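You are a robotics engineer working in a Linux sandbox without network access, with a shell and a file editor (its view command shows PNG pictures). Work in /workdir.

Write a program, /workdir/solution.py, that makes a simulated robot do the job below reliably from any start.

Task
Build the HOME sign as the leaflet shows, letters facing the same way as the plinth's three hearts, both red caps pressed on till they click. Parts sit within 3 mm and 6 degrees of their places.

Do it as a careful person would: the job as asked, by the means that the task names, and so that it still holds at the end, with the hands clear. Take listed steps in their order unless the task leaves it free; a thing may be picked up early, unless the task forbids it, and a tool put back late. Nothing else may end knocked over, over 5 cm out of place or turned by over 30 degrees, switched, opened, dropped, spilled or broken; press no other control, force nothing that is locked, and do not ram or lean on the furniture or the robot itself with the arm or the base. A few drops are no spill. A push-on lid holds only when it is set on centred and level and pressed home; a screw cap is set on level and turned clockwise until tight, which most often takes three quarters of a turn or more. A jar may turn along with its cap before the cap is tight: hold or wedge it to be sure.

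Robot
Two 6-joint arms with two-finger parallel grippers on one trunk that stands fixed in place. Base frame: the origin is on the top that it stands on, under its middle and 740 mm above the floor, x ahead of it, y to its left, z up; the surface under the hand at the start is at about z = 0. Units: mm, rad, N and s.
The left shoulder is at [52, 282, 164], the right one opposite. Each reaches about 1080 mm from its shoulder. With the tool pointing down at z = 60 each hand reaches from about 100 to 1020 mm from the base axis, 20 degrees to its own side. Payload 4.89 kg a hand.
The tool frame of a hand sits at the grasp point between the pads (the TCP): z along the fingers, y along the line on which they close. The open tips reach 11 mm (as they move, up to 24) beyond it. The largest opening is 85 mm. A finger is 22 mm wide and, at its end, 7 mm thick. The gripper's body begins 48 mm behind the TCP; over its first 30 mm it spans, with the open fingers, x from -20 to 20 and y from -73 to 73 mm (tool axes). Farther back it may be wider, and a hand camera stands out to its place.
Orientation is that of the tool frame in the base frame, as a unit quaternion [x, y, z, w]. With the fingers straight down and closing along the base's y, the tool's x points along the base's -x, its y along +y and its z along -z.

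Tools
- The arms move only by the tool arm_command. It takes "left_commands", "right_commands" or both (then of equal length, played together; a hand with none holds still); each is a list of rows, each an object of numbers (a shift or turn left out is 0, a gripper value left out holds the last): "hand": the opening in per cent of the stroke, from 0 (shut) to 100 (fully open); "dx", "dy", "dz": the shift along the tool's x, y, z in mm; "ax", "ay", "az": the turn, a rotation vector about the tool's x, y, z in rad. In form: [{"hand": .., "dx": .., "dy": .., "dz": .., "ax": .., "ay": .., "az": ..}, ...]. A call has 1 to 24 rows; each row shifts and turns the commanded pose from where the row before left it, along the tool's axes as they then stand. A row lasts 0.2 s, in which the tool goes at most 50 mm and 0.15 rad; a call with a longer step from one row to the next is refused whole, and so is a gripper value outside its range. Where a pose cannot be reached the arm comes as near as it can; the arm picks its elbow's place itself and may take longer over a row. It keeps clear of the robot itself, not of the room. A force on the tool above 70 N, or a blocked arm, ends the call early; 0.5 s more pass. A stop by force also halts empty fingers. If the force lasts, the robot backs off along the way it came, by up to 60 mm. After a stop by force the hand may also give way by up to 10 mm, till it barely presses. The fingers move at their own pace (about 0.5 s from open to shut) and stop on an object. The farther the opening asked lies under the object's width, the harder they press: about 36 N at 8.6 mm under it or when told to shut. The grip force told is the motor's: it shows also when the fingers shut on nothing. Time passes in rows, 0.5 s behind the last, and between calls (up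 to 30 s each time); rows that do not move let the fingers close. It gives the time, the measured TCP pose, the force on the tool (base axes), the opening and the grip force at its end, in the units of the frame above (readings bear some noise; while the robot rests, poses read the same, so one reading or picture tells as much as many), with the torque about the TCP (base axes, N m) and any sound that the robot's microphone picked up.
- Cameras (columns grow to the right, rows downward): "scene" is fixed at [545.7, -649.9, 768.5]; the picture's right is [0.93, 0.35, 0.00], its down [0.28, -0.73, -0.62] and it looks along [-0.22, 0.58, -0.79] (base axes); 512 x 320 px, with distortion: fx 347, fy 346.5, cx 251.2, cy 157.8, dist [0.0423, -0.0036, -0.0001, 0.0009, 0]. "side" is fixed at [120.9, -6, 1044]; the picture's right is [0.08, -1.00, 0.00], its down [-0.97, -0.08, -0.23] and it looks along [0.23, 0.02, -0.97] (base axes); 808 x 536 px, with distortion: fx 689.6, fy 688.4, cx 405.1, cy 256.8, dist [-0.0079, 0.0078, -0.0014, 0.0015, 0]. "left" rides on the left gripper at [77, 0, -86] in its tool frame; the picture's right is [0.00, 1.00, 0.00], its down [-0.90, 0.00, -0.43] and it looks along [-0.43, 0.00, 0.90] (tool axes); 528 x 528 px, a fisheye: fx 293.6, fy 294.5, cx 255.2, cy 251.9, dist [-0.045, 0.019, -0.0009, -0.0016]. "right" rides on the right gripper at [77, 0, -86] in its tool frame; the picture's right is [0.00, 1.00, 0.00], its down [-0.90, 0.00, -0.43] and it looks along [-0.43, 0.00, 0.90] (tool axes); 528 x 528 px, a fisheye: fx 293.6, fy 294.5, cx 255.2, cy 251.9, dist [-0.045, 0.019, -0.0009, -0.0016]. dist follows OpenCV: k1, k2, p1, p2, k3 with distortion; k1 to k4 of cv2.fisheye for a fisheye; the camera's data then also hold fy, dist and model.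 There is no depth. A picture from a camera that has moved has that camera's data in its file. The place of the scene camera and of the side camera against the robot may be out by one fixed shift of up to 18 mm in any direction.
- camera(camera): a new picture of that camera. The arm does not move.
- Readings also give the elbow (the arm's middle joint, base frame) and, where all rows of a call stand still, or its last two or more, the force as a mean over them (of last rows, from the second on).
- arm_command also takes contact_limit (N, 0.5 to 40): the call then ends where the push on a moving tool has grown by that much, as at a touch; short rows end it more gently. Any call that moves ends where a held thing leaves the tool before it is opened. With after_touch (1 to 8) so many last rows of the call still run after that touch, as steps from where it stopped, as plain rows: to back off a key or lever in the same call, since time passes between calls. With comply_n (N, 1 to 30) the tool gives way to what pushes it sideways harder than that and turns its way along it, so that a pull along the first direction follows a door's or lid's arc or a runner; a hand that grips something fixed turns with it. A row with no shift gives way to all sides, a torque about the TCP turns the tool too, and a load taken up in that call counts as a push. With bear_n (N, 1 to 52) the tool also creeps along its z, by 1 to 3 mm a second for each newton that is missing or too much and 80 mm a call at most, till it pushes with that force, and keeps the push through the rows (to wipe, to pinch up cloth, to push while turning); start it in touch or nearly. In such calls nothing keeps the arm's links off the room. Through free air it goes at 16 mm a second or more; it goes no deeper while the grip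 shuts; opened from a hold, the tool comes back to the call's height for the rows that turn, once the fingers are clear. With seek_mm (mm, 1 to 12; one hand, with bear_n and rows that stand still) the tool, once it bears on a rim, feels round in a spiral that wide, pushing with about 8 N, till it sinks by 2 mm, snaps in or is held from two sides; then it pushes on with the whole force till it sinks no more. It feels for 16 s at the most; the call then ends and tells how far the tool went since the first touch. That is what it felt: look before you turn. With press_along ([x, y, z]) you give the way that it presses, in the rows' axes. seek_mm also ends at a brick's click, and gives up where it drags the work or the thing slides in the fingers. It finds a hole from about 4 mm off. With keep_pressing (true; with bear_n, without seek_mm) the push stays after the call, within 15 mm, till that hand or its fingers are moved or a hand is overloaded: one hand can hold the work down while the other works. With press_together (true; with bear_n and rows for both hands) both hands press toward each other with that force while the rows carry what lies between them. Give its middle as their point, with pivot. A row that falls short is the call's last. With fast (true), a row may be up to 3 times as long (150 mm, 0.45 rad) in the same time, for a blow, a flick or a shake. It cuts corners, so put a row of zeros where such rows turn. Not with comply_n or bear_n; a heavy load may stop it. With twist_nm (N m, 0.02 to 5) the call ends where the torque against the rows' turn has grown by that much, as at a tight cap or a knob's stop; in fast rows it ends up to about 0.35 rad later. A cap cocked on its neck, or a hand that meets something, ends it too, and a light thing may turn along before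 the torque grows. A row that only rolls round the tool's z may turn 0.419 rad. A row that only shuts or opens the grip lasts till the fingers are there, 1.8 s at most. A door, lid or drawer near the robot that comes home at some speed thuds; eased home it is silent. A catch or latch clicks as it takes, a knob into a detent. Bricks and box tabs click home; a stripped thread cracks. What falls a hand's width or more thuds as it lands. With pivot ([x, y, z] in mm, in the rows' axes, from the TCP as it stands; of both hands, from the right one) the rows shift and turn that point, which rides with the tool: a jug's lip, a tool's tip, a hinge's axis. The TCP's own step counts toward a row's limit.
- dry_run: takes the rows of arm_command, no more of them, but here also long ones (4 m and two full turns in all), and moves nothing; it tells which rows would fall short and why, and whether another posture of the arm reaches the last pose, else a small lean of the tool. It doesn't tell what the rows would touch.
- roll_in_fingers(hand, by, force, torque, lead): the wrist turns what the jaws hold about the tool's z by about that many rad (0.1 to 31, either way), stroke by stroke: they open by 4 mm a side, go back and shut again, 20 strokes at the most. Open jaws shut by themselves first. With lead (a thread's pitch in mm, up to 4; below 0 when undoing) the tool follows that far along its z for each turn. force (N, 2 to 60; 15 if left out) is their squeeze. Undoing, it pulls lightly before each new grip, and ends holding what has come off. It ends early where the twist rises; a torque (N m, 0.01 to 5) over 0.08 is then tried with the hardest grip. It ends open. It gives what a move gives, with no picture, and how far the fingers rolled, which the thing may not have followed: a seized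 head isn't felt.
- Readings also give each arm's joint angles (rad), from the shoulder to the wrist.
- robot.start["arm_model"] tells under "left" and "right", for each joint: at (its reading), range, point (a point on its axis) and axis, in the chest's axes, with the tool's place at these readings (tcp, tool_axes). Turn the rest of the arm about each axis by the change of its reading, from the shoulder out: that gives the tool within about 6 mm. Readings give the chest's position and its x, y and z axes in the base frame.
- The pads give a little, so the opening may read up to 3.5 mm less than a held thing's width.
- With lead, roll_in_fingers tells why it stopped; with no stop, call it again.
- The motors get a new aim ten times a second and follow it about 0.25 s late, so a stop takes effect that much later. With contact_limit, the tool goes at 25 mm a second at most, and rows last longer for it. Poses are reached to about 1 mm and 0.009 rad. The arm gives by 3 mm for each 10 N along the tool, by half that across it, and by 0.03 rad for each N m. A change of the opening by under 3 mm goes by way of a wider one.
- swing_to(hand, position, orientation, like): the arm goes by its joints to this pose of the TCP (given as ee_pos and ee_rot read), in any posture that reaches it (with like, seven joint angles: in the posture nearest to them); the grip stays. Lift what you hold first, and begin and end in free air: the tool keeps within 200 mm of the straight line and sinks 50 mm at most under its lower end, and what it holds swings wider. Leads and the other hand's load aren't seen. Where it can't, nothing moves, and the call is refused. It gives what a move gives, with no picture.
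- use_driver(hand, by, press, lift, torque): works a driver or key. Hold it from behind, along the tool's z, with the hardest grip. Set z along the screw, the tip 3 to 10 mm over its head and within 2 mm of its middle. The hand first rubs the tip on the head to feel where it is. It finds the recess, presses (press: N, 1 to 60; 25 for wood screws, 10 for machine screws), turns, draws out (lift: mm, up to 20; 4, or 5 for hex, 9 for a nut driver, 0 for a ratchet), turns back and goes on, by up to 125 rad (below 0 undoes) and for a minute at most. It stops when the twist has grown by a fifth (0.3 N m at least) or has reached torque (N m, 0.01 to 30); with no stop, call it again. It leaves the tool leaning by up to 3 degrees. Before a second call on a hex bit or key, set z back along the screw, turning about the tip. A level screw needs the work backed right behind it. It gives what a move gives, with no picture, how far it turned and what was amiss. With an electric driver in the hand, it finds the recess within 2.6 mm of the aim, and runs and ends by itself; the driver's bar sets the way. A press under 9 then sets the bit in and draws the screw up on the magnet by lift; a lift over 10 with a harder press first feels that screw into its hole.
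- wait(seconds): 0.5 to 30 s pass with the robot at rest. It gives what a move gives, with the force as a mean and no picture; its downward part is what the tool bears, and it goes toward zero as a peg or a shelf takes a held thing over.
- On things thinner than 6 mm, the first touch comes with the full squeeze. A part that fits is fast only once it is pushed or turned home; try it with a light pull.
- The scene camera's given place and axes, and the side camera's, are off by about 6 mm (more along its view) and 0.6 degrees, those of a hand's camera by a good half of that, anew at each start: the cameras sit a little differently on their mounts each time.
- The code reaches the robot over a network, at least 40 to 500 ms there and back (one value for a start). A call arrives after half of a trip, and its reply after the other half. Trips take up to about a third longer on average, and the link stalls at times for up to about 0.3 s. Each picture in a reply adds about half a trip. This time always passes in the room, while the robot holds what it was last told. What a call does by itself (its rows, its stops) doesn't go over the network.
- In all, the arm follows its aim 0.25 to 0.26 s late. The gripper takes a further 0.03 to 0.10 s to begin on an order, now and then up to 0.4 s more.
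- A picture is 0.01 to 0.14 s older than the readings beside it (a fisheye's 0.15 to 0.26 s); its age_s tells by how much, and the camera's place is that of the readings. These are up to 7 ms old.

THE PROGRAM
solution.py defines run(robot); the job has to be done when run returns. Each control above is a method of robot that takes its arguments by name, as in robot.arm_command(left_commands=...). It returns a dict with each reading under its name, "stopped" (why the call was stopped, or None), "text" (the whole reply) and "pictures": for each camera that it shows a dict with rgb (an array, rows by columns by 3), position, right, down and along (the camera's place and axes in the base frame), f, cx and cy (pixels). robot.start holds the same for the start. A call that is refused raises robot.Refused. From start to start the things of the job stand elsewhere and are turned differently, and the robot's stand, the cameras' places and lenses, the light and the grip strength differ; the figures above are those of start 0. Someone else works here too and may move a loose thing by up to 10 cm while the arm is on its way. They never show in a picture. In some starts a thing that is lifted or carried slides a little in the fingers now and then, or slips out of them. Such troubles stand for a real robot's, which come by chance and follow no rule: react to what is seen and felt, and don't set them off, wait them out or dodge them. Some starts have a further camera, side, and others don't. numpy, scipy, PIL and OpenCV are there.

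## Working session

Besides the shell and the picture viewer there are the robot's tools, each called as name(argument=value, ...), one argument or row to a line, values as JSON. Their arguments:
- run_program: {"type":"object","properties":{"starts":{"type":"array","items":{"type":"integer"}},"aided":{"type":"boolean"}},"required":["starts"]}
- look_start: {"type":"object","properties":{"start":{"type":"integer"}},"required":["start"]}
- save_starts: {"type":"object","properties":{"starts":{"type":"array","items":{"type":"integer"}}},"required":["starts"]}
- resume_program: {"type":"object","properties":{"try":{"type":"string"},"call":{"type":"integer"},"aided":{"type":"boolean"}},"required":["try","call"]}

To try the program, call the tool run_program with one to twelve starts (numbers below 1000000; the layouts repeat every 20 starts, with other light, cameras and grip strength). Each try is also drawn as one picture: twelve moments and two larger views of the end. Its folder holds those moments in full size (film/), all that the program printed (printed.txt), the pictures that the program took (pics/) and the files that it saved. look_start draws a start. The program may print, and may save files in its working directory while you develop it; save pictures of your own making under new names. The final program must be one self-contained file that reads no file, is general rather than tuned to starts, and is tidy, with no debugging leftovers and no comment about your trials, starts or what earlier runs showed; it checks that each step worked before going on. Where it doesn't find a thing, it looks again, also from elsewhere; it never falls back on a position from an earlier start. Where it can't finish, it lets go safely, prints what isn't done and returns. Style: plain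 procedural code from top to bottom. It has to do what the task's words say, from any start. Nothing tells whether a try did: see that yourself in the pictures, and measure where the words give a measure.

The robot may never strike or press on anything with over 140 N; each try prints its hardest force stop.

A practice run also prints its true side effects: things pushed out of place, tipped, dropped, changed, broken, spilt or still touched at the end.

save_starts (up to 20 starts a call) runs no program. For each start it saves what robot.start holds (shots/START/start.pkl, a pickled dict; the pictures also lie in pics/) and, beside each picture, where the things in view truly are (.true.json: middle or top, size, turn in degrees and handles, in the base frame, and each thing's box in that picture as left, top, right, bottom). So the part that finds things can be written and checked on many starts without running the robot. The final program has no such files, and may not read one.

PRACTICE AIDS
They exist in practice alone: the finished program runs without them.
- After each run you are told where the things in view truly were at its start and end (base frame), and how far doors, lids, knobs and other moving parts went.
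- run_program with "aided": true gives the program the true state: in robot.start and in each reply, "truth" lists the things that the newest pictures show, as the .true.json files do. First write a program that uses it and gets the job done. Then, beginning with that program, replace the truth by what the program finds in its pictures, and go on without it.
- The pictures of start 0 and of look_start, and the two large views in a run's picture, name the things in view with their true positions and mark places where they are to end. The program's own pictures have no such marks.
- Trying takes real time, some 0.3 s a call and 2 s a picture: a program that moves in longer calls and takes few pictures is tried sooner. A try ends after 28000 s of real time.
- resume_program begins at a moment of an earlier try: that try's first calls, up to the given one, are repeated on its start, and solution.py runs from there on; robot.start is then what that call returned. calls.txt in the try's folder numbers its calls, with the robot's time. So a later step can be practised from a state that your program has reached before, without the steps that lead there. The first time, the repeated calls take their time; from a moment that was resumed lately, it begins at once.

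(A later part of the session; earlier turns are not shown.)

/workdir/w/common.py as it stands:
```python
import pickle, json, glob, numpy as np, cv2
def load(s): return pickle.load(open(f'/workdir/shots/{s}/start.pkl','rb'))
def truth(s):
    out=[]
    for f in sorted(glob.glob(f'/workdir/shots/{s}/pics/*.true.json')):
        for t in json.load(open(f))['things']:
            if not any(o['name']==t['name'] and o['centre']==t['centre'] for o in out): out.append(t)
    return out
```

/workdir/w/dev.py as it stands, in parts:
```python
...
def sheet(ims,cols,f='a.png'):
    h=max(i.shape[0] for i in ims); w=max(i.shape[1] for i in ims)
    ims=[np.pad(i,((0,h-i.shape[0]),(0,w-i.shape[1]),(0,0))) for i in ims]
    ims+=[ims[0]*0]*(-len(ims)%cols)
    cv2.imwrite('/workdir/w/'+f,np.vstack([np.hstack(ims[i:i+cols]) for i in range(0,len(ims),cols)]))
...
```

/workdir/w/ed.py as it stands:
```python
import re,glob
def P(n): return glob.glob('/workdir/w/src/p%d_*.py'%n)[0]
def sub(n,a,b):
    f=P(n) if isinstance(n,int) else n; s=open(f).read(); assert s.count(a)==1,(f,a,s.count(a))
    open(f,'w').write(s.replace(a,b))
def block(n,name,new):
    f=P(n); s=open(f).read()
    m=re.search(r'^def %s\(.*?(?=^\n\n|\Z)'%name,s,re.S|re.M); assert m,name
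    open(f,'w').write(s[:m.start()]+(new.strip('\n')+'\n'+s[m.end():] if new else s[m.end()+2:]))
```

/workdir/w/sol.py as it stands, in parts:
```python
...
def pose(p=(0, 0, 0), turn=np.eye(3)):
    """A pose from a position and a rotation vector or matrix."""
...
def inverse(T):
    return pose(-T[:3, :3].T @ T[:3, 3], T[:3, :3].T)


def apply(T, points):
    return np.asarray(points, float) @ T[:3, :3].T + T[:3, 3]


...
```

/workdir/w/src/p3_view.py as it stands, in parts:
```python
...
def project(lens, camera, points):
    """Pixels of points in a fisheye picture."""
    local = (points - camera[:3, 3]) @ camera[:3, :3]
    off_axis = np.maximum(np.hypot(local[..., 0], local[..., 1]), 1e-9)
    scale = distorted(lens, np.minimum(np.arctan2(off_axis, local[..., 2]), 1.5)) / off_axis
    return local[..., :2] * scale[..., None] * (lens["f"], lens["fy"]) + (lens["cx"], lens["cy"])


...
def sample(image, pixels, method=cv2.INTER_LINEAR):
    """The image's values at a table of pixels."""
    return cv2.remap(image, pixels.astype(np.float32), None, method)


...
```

run_program(
  starts=[148,149,150,151,152,153,154,155,156,157,158,159],
)

```text
start 148: the program ran to its end; ended at 629 s after 417 calls; force stops 0; side effects: none; picture: runs/020_start148/film.png
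truly, at the start (base frame, mm): sign plinth middle [386.0, 40.0, 50.0], turned 3.0 degrees; black letter block middle [159.0, 113.0, 22.0], turned 160.0 degrees; white letter block middle [252.0, 258.0, 27.0], turned 59.0 degrees; blue letter block middle [394.0, 276.0, 27.0], turned 0.0 degrees; purple letter block middle [290.0, 366.0, 27.0], turned -55.0 degrees; sign rail middle [324.0, -93.0, 6.0], turned -18.0 degrees; red dowel cap middle [256.0, -385.0, 15.0], turned 93.0 degrees; red dowel cap middle [490.0, -209.0, 15.0], turned -14.0 degrees; sign leaflet middle [647.0, 12.0, 133.0], turned -90.0 degrees; rail tray middle [365.0, -298.0, 8.0], turned -90.0 degrees; letter tray middle [329.0, 269.0, 8.0], turned -93.0 degrees
truly, at the end (base frame, mm): sign plinth middle [386.0, 40.0, 50.0], turned 3.0 degrees; black letter block middle [307.0, 36.0, 56.0], turned 3.0 degrees; white letter block middle [360.0, 39.0, 56.0], turned 3.0 degrees; blue letter block middle [411.0, 41.0, 56.0], turned 3.0 degrees; purple letter block middle [464.0, 43.0, 56.0], turned 3.0 degrees; sign rail middle [386.0, 40.0, 84.0], turned 3.0 degrees; red dowel cap middle [308.0, 36.0, 101.0], turned 101.0 degrees; red dowel cap middle [464.0, 44.0, 101.0], turned -13.0 degrees; rail tray middle [365.0, -298.0, 8.0], turned -90.0 degrees; sign leaflet middle [647.0, 12.0, 133.0], turned -90.0 degrees
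the rail has moved
the sign is built

start 149: the program ran to its end; ended at 698 s after 400 calls; force stops 0; side effects: none; picture: runs/020_start149/film.png
truly, at the start (base frame, mm): sign plinth middle [191.0, -182.0, 50.0], turned 163.0 degrees; black letter block middle [170.0, 178.0, 27.0], turned 44.0 degrees; white letter block middle [397.0, -21.0, 22.0], turned -93.0 degrees; blue letter block middle [360.0, 141.0, 27.0], turned 89.0 degrees; purple letter block middle [267.0, 285.0, 27.0], turned -129.0 degrees; sign rail middle [338.0, -486.0, 19.0], turned -105.0 degrees; red dowel cap middle [261.0, -36.0, 10.0], turned 31.0 degrees; red dowel cap middle [420.0, -251.0, 10.0], turned -161.0 degrees; sign leaflet middle [569.0, -238.0, 133.0], turned -90.0 degrees; letter tray middle [262.0, 182.0, 8.0], turned -98.0 degrees
truly, at the end (base frame, mm): sign plinth middle [192.0, -183.0, 50.0], turned 163.0 degrees; black letter block middle [267.0, -206.0, 56.0], turned 163.0 degrees; white letter block middle [217.0, -191.0, 56.0], turned 163.0 degrees; blue letter block middle [167.0, -175.0, 56.0], turned 163.0 degrees; purple letter block middle [118.0, -159.0, 56.0], turned 163.0 degrees; sign rail middle [192.0, -182.0, 84.0], turned -17.0 degrees; red dowel cap middle [267.0, -206.0, 101.0], turned 29.0 degrees; red dowel cap middle [118.0, -160.0, 100.0], turned -161.0 degrees; letter tray middle [262.0, 182.0, 8.0], turned -98.0 degrees
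the sign is built

start 150: the program ran to its end; ended at 664 s after 418 calls; force stops 0; side effects: none; picture: runs/020_start150/film.png
truly, at the start (base frame, mm): sign plinth middle [214.0, -90.0, 50.0], turned 50.0 degrees; black letter block middle [398.0, 4.0, 22.0], turned -126.0 degrees; white letter block middle [330.0, 243.0, 27.0], turned -63.0 degrees; blue letter block middle [406.0, -161.0, 22.0], turned -93.0 degrees; purple letter block middle [222.0, 126.0, 27.0], turned -177.0 degrees; sign rail middle [333.0, -356.0, 17.0], turned -151.0 degrees; red dowel cap middle [280.0, -460.0, 15.0], turned 94.0 degrees; red dowel cap middle [208.0, -425.0, 15.0], turned -110.0 degrees; sign leaflet middle [589.0, -82.0, 133.0], turned -90.0 degrees; rail tray middle [311.0, -381.0, 8.0], turned -88.0 degrees; letter tray middle [303.0, 222.0, 8.0], turned -94.0 degrees
truly, at the end (base frame, mm): sign plinth middle [214.0, -90.0, 50.0], turned 50.0 degrees; black letter block middle [165.0, -150.0, 56.0], turned 51.0 degrees; white letter block middle [198.0, -110.0, 56.0], turned 50.0 degrees; blue letter block middle [231.0, -71.0, 56.0], turned 50.0 degrees; purple letter block middle [265.0, -30.0, 56.0], turned 50.0 degrees; sign rail middle [215.0, -90.0, 84.0], turned 50.0 degrees; red dowel cap middle [264.0, -30.0, 101.0], turned 89.0 degrees; red dowel cap middle [164.0, -150.0, 101.0], turned -108.0 degrees; letter tray middle [303.0, 222.0, 8.0], turned -94.0 degrees; sign leaflet middle [589.0, -82.0, 133.0], turned -90.0 degrees
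the sign is built

start 151: the program ran to its end; ended at 702 s after 466 calls; force stops 0; side effects: none; picture: runs/020_start151/film.png
truly, at the start (base frame, mm): sign plinth middle [145.0, -220.0, 50.0], turned 141.0 degrees; black letter block middle [436.0, 159.0, 27.0], turned 90.0 degrees; white letter block middle [452.0, 6.0, 27.0], turned -173.0 degrees; blue letter block middle [435.0, -125.0, 22.0], turned 156.0 degrees; purple letter block middle [222.0, 49.0, 27.0], turned 155.0 degrees; sign rail middle [342.0, -484.0, 19.0], turned 160.0 degrees; red dowel cap middle [341.0, -324.0, 10.0], turned 1.0 degrees; red dowel cap middle [445.0, -206.0, 10.0], turned 43.0 degrees; sign leaflet middle [643.0, -171.0, 133.0], turned -91.0 degrees; letter tray middle [337.0, 99.0, 8.0], turned -99.0 degrees; rail tray middle [318.0, -547.0, 8.0], turned -73.0 degrees
truly, at the end (base frame, mm): sign plinth middle [145.0, -220.0, 50.0], turned 141.0 degrees; black letter block middle [206.0, -269.0, 56.0], turned 142.0 degrees; white letter block middle [166.0, -236.0, 56.0], turned 141.0 degrees; blue letter block middle [125.0, -203.0, 56.0], turned 141.0 degrees; purple letter block middle [85.0, -171.0, 56.0], turned 141.0 degrees; sign rail middle [145.0, -220.0, 84.0], turned 141.0 degrees; red dowel cap middle [206.0, -269.0, 101.0], turned -3.0 degrees; red dowel cap middle [85.0, -171.0, 101.0], turned 40.0 degrees; sign leaflet middle [643.0, -171.0, 133.0], turned -91.0 degrees; letter tray middle [337.0, 99.0, 8.0], turned -99.0 degrees
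the sign is built

start 152: the program ran to its end; ended at 778 s after 527 calls; force stops 0; side effects: none; picture: runs/020_start152/film.png
truly, at the start (base frame, mm): sign plinth middle [191.0, -100.0, 50.0], turned 121.0 degrees; black letter block middle [372.0, 323.0, 27.0], turned 153.0 degrees; white letter block middle [377.0, 240.0, 27.0], turned 60.0 degrees; blue letter block middle [416.0, -10.0, 22.0], turned 145.0 degrees; purple letter block middle [299.0, 288.0, 27.0], turned -96.0 degrees; sign rail middle [310.0, -395.0, 19.0], turned -90.0 degrees; red dowel cap middle [361.0, -328.0, 15.0], turned 165.0 degrees; red dowel cap middle [357.0, -125.0, 10.0], turned -51.0 degrees; sign leaflet middle [588.0, -105.0, 133.0], turned -90.0 degrees; letter tray middle [298.0, 223.0, 8.0], turned -86.0 degrees; rail tray middle [300.0, -395.0, 8.0], turned -90.0 degrees
truly, at the end (base frame, mm): sign plinth middle [190.0, -100.0, 50.0], turned 121.0 degrees; black letter block middle [230.0, -167.0, 56.0], turned 120.0 degrees; white letter block middle [203.0, -122.0, 56.0], turned 120.0 degrees; blue letter block middle [177.0, -78.0, 56.0], turned 120.0 degrees; purple letter block middle [151.0, -32.0, 56.0], turned 121.0 degrees; sign rail middle [190.0, -101.0, 84.0], turned -59.0 degrees; red dowel cap middle [151.0, -33.0, 102.0], turned -92.0 degrees; red dowel cap middle [230.0, -167.0, 101.0], turned -57.0 degrees; sign leaflet middle [588.0, -105.0, 133.0], turned -90.0 degrees; rail tray middle [300.0, -395.0, 8.0], turned -90.0 degrees
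the left hand did not arrive: stopped in row 9 (left hand): the held thing left the tool; the commanded pose is now the measured one
the second cap did not go onto its dowel
the sign is built

start 153: the program ran to its end; ended at 790 s after 391 calls; force stops 0; side effects: none; picture: runs/020_start153/film.png
truly, at the start (base frame, mm): sign plinth middle [376.0, -133.0, 50.0], turned 153.0 degrees; black letter block middle [455.0, 245.0, 27.0], turned 174.0 degrees; white letter block middle [383.0, 226.0, 27.0], turned 90.0 degrees; blue letter block middle [257.0, 112.0, 27.0], turned -19.0 degrees; purple letter block middle [286.0, 224.0, 27.0], turned 169.0 degrees; sign rail middle [411.0, -365.0, 18.0], turned -143.0 degrees; red dowel cap middle [209.0, -134.0, 10.0], turned 136.0 degrees; red dowel cap middle [179.0, -399.0, 10.0], turned 7.0 degrees; sign leaflet middle [638.0, -105.0, 133.0], turned -90.0 degrees; letter tray middle [339.0, 235.0, 8.0], turned -78.0 degrees; rail tray middle [359.0, -393.0, 8.0], turned -92.0 degrees
truly, at the end (base frame, mm): sign plinth middle [376.0, -133.0, 50.0], turned 153.0 degrees; black letter block middle [445.0, -168.0, 56.0], turned 153.0 degrees; white letter block middle [400.0, -145.0, 56.0], turned 153.0 degrees; blue letter block middle [352.0, -121.0, 56.0], turned 153.0 degrees; purple letter block middle [307.0, -97.0, 56.0], turned 153.0 degrees; sign rail middle [376.0, -133.0, 84.0], turned 153.0 degrees; red dowel cap middle [307.0, -97.0, 101.0], turned 149.0 degrees; red dowel cap middle [446.0, -168.0, 101.0], turned 3.0 degrees; sign leaflet middle [638.0, -105.0, 133.0], turned -90.0 degrees; rail tray middle [359.0, -393.0, 8.0], turned -92.0 degrees
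the sign is built

start 154: the program ran to its end; ended at 826 s after 477 calls; force stops 0; side effects: none; picture: runs/020_start154/film.png
truly, at the start (base frame, mm): sign plinth middle [265.0, -105.0, 50.0], turned -90.0 degrees; black letter block middle [160.0, -89.0, 22.0], turned 107.0 degrees; white letter block middle [429.0, -99.0, 22.0], turned 1.0 degrees; blue letter block middle [145.0, -2.0, 22.0], turned 82.0 degrees; purple letter block middle [262.0, 289.0, 27.0], turned 86.0 degrees; sign rail middle [322.0, -400.0, 19.0], turned -90.0 degrees; red dowel cap middle [187.0, -215.0, 10.0], turned -7.0 degrees; red dowel cap middle [282.0, -507.0, 15.0], turned -160.0 degrees; sign leaflet middle [588.0, -105.0, 133.0], turned -90.0 degrees; rail tray middle [312.0, -400.0, 8.0], turned -90.0 degrees; letter tray middle [276.0, 202.0, 8.0], turned -90.0 degrees
truly, at the end (base frame, mm): sign plinth middle [353.0, -117.0, 50.0], turned -86.0 degrees; black letter block middle [348.0, -39.0, 56.0], turned -86.0 degrees; white letter block middle [352.0, -91.0, 56.0], turned -87.0 degrees; blue letter block middle [354.0, -142.0, 56.0], turned -87.0 degrees; purple letter block middle [358.0, -194.0, 56.0], turned -86.0 degrees; sign rail middle [352.0, -116.0, 84.0], turned -86.0 degrees; red dowel cap middle [348.0, -39.0, 101.0], turned 5.0 degrees; red dowel cap middle [358.0, -194.0, 101.0], turned -167.0 degrees; sign leaflet middle [588.0, -105.0, 133.0], turned -90.0 degrees; rail tray middle [312.0, -400.0, 8.0], turned -90.0 degrees
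the left hand did not arrive: stopped in row 9 (left hand): the held thing left the tool; the commanded pose is now the measured one
the sign is built

start 155: the program ran to its end; ended at 663 s after 388 calls; force stops 0; side effects: none; picture: runs/020_start155/film.png
truly, at the start (base frame, mm): sign plinth middle [432.0, -4.0, 50.0], turned 114.0 degrees; black letter block middle [275.0, 124.0, 22.0], turned 146.0 degrees; white letter block middle [282.0, 337.0, 27.0], turned 86.0 degrees; blue letter block middle [157.0, 14.0, 22.0], turned 174.0 degrees; purple letter block middle [456.0, 433.0, 27.0], turned -171.0 degrees; sign rail middle [190.0, -84.0, 6.0], turned 22.0 degrees; red dowel cap middle [225.0, -247.0, 15.0], turned 29.0 degrees; red dowel cap middle [230.0, 64.0, 10.0], turned -79.0 degrees; sign leaflet middle [642.0, -7.0, 133.0], turned -89.0 degrees; letter tray middle [337.0, 325.0, 8.0], turned -85.0 degrees; rail tray middle [350.0, -295.0, 8.0], turned -90.0 degrees
truly, at the end (base frame, mm): sign plinth middle [432.0, -4.0, 50.0], turned 114.0 degrees; black letter block middle [463.0, -75.0, 56.0], turned 113.0 degrees; white letter block middle [442.0, -28.0, 56.0], turned 114.0 degrees; blue letter block middle [422.0, 19.0, 56.0], turned 113.0 degrees; purple letter block middle [401.0, 67.0, 56.0], turned 114.0 degrees; sign rail middle [432.0, -5.0, 84.0], turned -66.0 degrees; red dowel cap middle [463.0, -76.0, 101.0], turned 30.0 degrees; red dowel cap middle [401.0, 67.0, 101.0], turned -76.0 degrees; letter tray middle [337.0, 325.0, 8.0], turned -85.0 degrees; sign leaflet middle [642.0, -7.0, 133.0], turned -89.0 degrees
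the sign is built

start 156: the program ran to its end; ended at 517 s after 362 calls; force stops 0; side effects: none; picture: runs/020_start156/film.png
truly, at the start (base frame, mm): sign plinth middle [322.0, 236.0, 50.0], turned -11.0 degrees; black letter block middle [366.0, 128.0, 22.0], turned 20.0 degrees; white letter block middle [402.0, 595.0, 27.0], turned 130.0 degrees; blue letter block middle [354.0, 501.0, 27.0], turned 154.0 degrees; purple letter block middle [266.0, 577.0, 27.0], turned -89.0 degrees; sign rail middle [332.0, -158.0, 19.0], turned -120.0 degrees; red dowel cap middle [265.0, 125.0, 10.0], turned 43.0 degrees; red dowel cap middle [284.0, -30.0, 15.0], turned -2.0 degrees; rail tray middle [312.0, -128.0, 8.0], turned -116.0 degrees; folded teal t-shirt middle [302.0, 1185.0, 31.0], turned -89.0 degrees; sign leaflet middle [642.0, 229.0, 133.0], turned -92.0 degrees; folded teal t-shirt middle [305.0, 1189.0, 10.0], turned -91.0 degrees
truly, at the end (base frame, mm): sign plinth middle [322.0, 236.0, 50.0], turned -11.0 degrees; black letter block middle [246.0, 251.0, 56.0], turned -11.0 degrees; white letter block middle [297.0, 242.0, 56.0], turned -11.0 degrees; blue letter block middle [347.0, 231.0, 56.0], turned -11.0 degrees; purple letter block middle [399.0, 222.0, 56.0], turned -11.0 degrees; sign rail middle [323.0, 236.0, 84.0], turned -11.0 degrees; red dowel cap middle [399.0, 221.0, 101.0], turned 41.0 degrees; red dowel cap middle [246.0, 251.0, 100.0], turned 6.0 degrees; sign leaflet middle [642.0, 229.0, 133.0], turned -92.0 degrees; rail tray middle [312.0, -128.0, 8.0], turned -116.0 degrees
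the sign is built

start 157: the program ran to its end; ended at 743 s after 511 calls; force stops 0; side effects: none; picture: runs/020_start157/film.png
truly, at the start (base frame, mm): sign plinth middle [243.0, -173.0, 50.0], turned -180.0 degrees; black letter block middle [336.0, 166.0, 27.0], turned -63.0 degrees; white letter block middle [447.0, -222.0, 22.0], turned -72.0 degrees; blue letter block middle [211.0, 184.0, 27.0], turned -28.0 degrees; purple letter block middle [416.0, 209.0, 27.0], turned -18.0 degrees; sign rail middle [378.0, -529.0, 16.0], turned 151.0 degrees; red dowel cap middle [431.0, -157.0, 10.0], turned -116.0 degrees; red dowel cap middle [159.0, -286.0, 10.0], turned -31.0 degrees; sign leaflet middle [646.0, -170.0, 133.0], turned -89.0 degrees; rail tray middle [344.0, -493.0, 8.0], turned -100.0 degrees; letter tray middle [331.0, 122.0, 8.0], turned -80.0 degrees
truly, at the end (base frame, mm): sign plinth middle [243.0, -173.0, 50.0], turned -180.0 degrees; black letter block middle [320.0, -173.0, 56.0], turned 180.0 degrees; white letter block middle [269.0, -173.0, 56.0], turned 180.0 degrees; blue letter block middle [216.0, -173.0, 56.0], turned -180.0 degrees; purple letter block middle [164.0, -173.0, 56.0], turned 180.0 degrees; sign rail middle [242.0, -173.0, 84.0], turned 180.0 degrees; red dowel cap middle [321.0, -173.0, 101.0], turned -106.0 degrees; red dowel cap middle [165.0, -173.0, 101.0], turned -26.0 degrees; letter tray middle [331.0, 122.0, 8.0], turned -80.0 degrees
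the M block is not where it was
the right hand did not arrive: stopped in row 8 (right hand): the held thing left the tool; the commanded pose is now the measured one
the sign is built

start 158: the program ran to its end; ended at 794 s after 482 calls; force stops 0; side effects: none; picture: runs/020_start158/film.png
truly, at the start (base frame, mm): sign plinth middle [315.0, -55.0, 50.0], turned -90.0 degrees; black letter block middle [451.0, 293.0, 27.0], turned -79.0 degrees; white letter block middle [200.0, -45.0, 22.0], turned -29.0 degrees; blue letter block middle [431.0, 62.0, 22.0], turned -19.0 degrees; purple letter block middle [393.0, 365.0, 27.0], turned -152.0 degrees; sign rail middle [279.0, -324.0, 11.0], turned -47.0 degrees; red dowel cap middle [456.0, -192.0, 10.0], turned 121.0 degrees; red dowel cap middle [418.0, -427.0, 15.0], turned -178.0 degrees; sign leaflet middle [632.0, -86.0, 133.0], turned -90.0 degrees; rail tray middle [336.0, -372.0, 8.0], turned -94.0 degrees; letter tray middle [328.0, 284.0, 8.0], turned -78.0 degrees
truly, at the end (base frame, mm): sign plinth middle [315.0, -54.0, 50.0], turned -90.0 degrees; black letter block middle [315.0, 24.0, 56.0], turned -89.0 degrees; white letter block middle [315.0, -29.0, 56.0], turned -90.0 degrees; blue letter block middle [315.0, -80.0, 56.0], turned -90.0 degrees; purple letter block middle [315.0, -132.0, 56.0], turned -90.0 degrees; sign rail middle [315.0, -54.0, 84.0], turned -90.0 degrees; red dowel cap middle [315.0, 24.0, 101.0], turned 123.0 degrees; red dowel cap middle [315.0, -132.0, 102.0], turned -171.0 degrees; sign leaflet middle [632.0, -86.0, 133.0], turned -90.0 degrees; rail tray middle [336.0, -372.0, 8.0], turned -94.0 degrees
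the left hand did not arrive: stopped in row 7 (left hand): the held thing left the tool; the commanded pose is now the measured one
the sign is built

start 159: the program ran to its end; ended at 668 s after 455 calls; force stops 0; side effects: none; picture: runs/020_start159/film.png
truly, at the start (base frame, mm): sign plinth middle [320.0, -18.0, 50.0], turned -89.0 degrees; black letter block middle [377.0, 214.0, 27.0], turned -88.0 degrees; white letter block middle [400.0, 289.0, 27.0], turned 85.0 degrees; blue letter block middle [480.0, 64.0, 22.0], turned -44.0 degrees; purple letter block middle [259.0, 359.0, 27.0], turned -117.0 degrees; sign rail middle [144.0, -127.0, 6.0], turned -125.0 degrees; red dowel cap middle [384.0, -395.0, 15.0], turned 20.0 degrees; red dowel cap middle [224.0, 40.0, 10.0], turned 0.0 degrees; sign leaflet middle [640.0, 65.0, 133.0], turned -90.0 degrees; rail tray middle [349.0, -324.0, 8.0], turned -83.0 degrees; letter tray middle [351.0, 306.0, 8.0], turned -89.0 degrees
truly, at the end (base frame, mm): sign plinth middle [320.0, -18.0, 50.0], turned -89.0 degrees; black letter block middle [318.0, 59.0, 56.0], turned -89.0 degrees; white letter block middle [319.0, 8.0, 56.0], turned -89.0 degrees; blue letter block middle [320.0, -44.0, 56.0], turned -89.0 degrees; purple letter block middle [322.0, -96.0, 56.0], turned -89.0 degrees; sign rail middle [321.0, -18.0, 84.0], turned -89.0 degrees; red dowel cap middle [322.0, -96.0, 100.0], turned 13.0 degrees; red dowel cap middle [318.0, 60.0, 101.0], turned -3.0 degrees; rail tray middle [349.0, -324.0, 8.0], turned -83.0 degrees; sign leaflet middle [640.0, 65.0, 133.0], turned -90.0 degrees
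the right camera's views of the plinth do not agree
the sign is built
```

```bash
cd /workdir; ls runs/020_start148 runs/020_start148/film; ls runs/020_start148/pics | tail -4; python3 -c "
import cv2,glob
for f in sorted(glob.glob('runs/020_start148/film/*'))[-3:]+['runs/020_start148/film.png']:
    im=cv2.imread(f); print(f,None if im is None else im.shape)"
```

```text
runs/020_start148:
calls.txt
film
film.png
pics
printed.txt
solution.py

runs/020_start148/film:
00_0s.png
01_24s.png
02_49s.png
03_86s.png
04_114s.png
05_152s.png
06_194s.png
07_244s.png
08_309s.png
09_432s.png
10_536s.png
11_629s.png
457_right.json
457_right.png
461_right.json
461_right.png
runs/020_start148/film/09_432s.png (400, 640, 3)
runs/020_start148/film/10_536s.png (400, 640, 3)
runs/020_start148/film/11_629s.png (400, 640, 3)
runs/020_start148/film.png (1000, 1280, 3)
```

View /workdir/runs/020_start154/film.png

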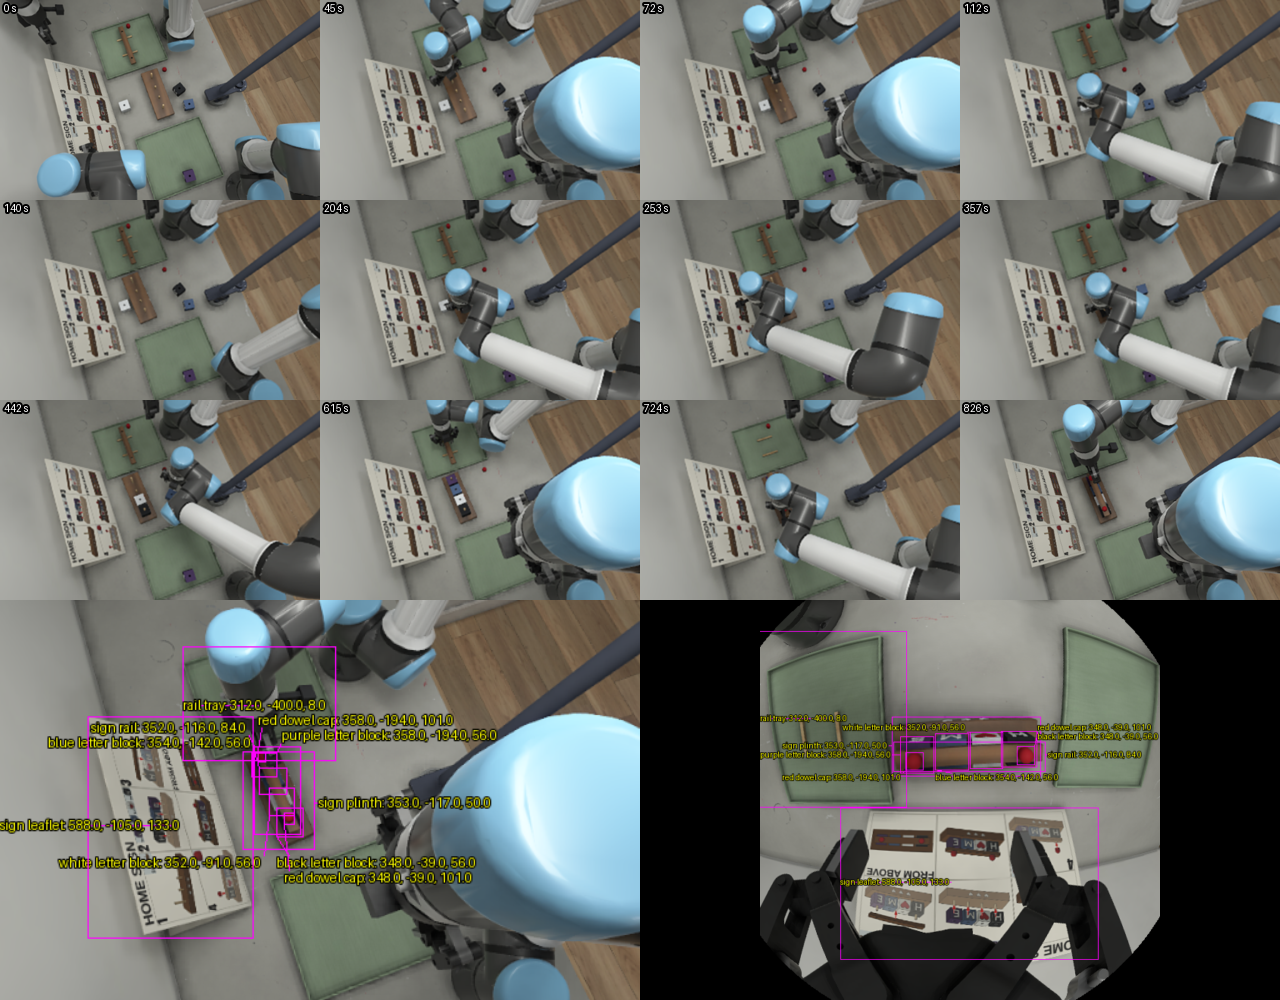

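```bash
cd /workdir/w; cat ../runs/020_start148/pics/461_right.json; echo; cat > front.py <<'EOF'
# front.py RUN start:x,y,yaw ... -> a.png : the sign's front (or, failing that, its back), rectified from the try's own pictures
from dev import *
import json
run=sys.argv[1]; ims=[]
for a in sys.argv[2:]:
    s,v=a.split(':'); x,y,yaw=map(float,v.split(',')); T=pose((x,y,19),np.radians(yaw)*Z)
    fs=sorted(glob.glob(f'/workdir/runs/{run}_start{s}/pics/*.json'),key=lambda f:int(f.split('/')[-1].split('_')[0]))[-19:]
    best=[]
    for f in fs:
        L=json.load(open(f)); C=pose(L['position'],np.column_stack([L['right'],L['down'],L['along']]))
        u,w=np.meshgrid(np.arange(-120,120,.6),np.arange(75,-16,-.6)); P=apply(T,np.dstack([u,np.where(w>15,-22,-42.5)+0*u,w]))
        px=project(L,C,P); im=sample(cv2.imread(f[:-4]+'png'),px,cv2.INTER_CUBIC)
        e=apply(inverse(T),C[:3,3])-(0,-22,37); hidden=(im.max(2)<45)[30:100,90:].mean()
        best.append((-e[1]/np.linalg.norm(e)*(1-min(1,2.5*hidden))-0.3*(abs(px[30:100]-260).max(2)>260).mean(),im,f))
    _,im,f=max(best,key=lambda b:b[0]); im=np.clip(im*(200/np.percentile(im,97)),0,255).astype(np.uint8)
    cv2.putText(im,s,(2,14),0,.5,(0,255,255),1); ims.append(im)
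sheet(ims,3)
EOF
python3 front.py 020 148:386,40,3 149:192,-183,163 150:214,-90,50 151:145,-220,141 152:190,-100,121 153:376,-133,153 154:353,-117,-86 155:432,-4,114 156:322,236,-11 157:243,-173,180 158:315,-54,-90 159:320,-18,-89
```

```text
{"position": [386.5, 39.1, 234.0], "right": [-0.0478, 0.9988, 0.0017], "down": [0.9024, 0.0424, 0.4288], "along": [0.4282, 0.022, -0.9034], "f": 293.6, "cx": 255.2, "cy": 251.9, "fy": 294.5, "dist": [-0.045, 0.019, -0.0009, -0.0016], "model": "fisheye", "age_s": 0.223}
```

View /workdir/w/a.png

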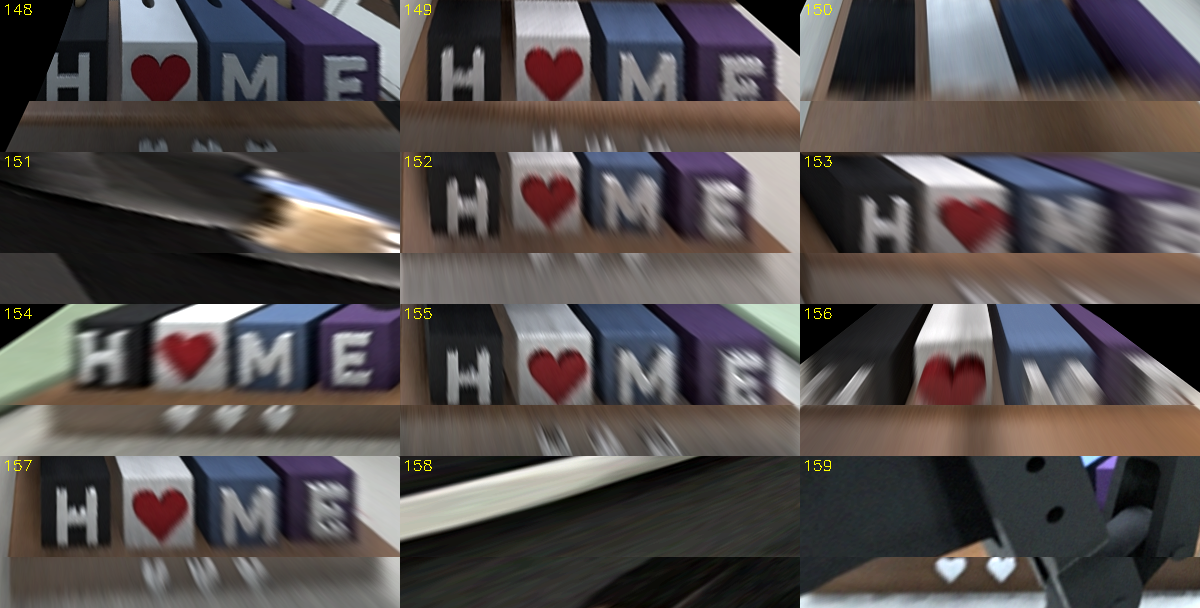

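```bash
cd /workdir/w; python3 - <<'EOF'
from ed import *
sub('front.py',"best.append((-e[1]/np.linalg.norm(e)*(1-min(1,2.5*hidden))-0.3*(abs(px[30:100]-260).max(2)>260).mean(),im,f))",
"""g=im.astype(float)+8; red=(g[40:100,120:195,2]>1.6*g[40:100,120:195,1]).mean(); pur=(g[30:100,295:365,0]>1.2*g[30:100,295:365,1]).mean(); blue=(g[30:100,208:278,0]>1.2*g[30:100,208:278,2]).mean()
        best.append((-e[1]/np.linalg.norm(e)**1.5*(0.02+min(red,.15)/.15)*(0.05+min(pur,.3)/.3)*(0.05+min(blue,.3)/.3),im,f))""")
sub('front.py',"[-19:]","[-26:]")
EOF
python3 front.py 020 150:214,-90,50 151:145,-220,141 158:315,-54,-90 159:320,-18,-89 156:322,236,-11 153:376,-133,153; python3 - <<'EOF'
import cv2,numpy as np
a=cv2.imread('/workdir/w/a.png')
b=np.hstack([cv2.imread(f'/workdir/runs/020_start{s}/film/'+sorted(__import__('os').listdir(f'/workdir/runs/020_start{s}/film'))[-1])[80:330,170:470] for s in (150,151,158,159)])
cv2.imwrite('/workdir/w/a.png',np.vstack([a,b]))
EOF
```

```text
(no output)
```

View /workdir/w/a.png

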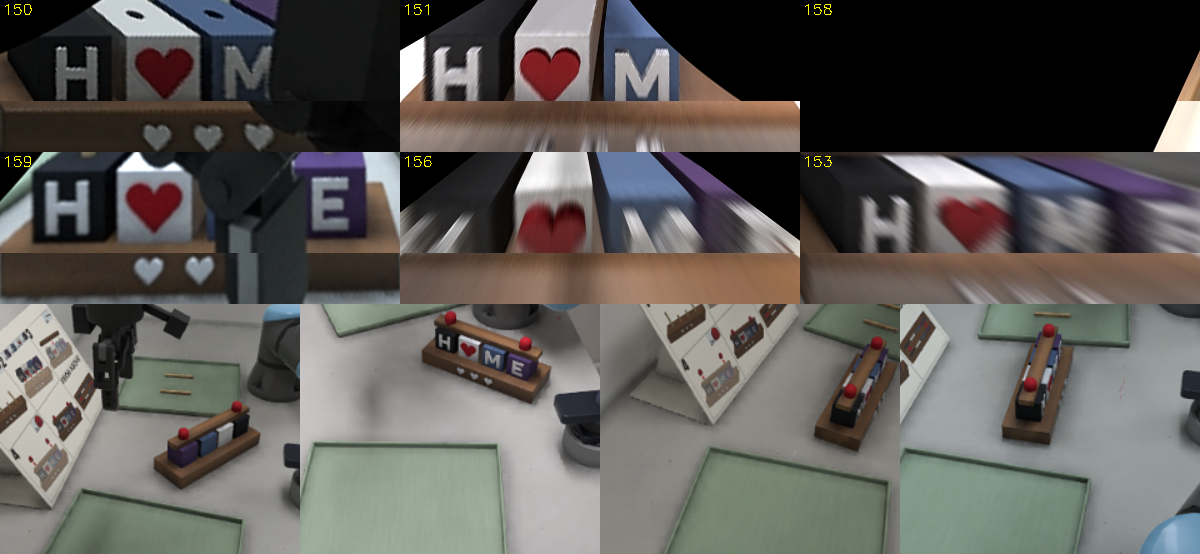

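```bash
cd /workdir/w; cat > endv.py <<'EOF'
import cv2,numpy as np,sys
ims=[cv2.resize(cv2.imread(f'/workdir/runs/{sys.argv[1]}_start{s}/film.png')[600:1000,760:1160],None,fx=1.5,fy=1.5,interpolation=cv2.INTER_CUBIC) for s in sys.argv[2:]]
cv2.imwrite('/workdir/w/a.png',np.hstack(ims))
EOF
python3 endv.py 020 158 159; cat ../runs/020_start158/printed.txt
```

```text
the left hand did not arrive: stopped in row 7 (left hand): the held thing left the tool; the commanded pose is now the measured one
the sign is built
```

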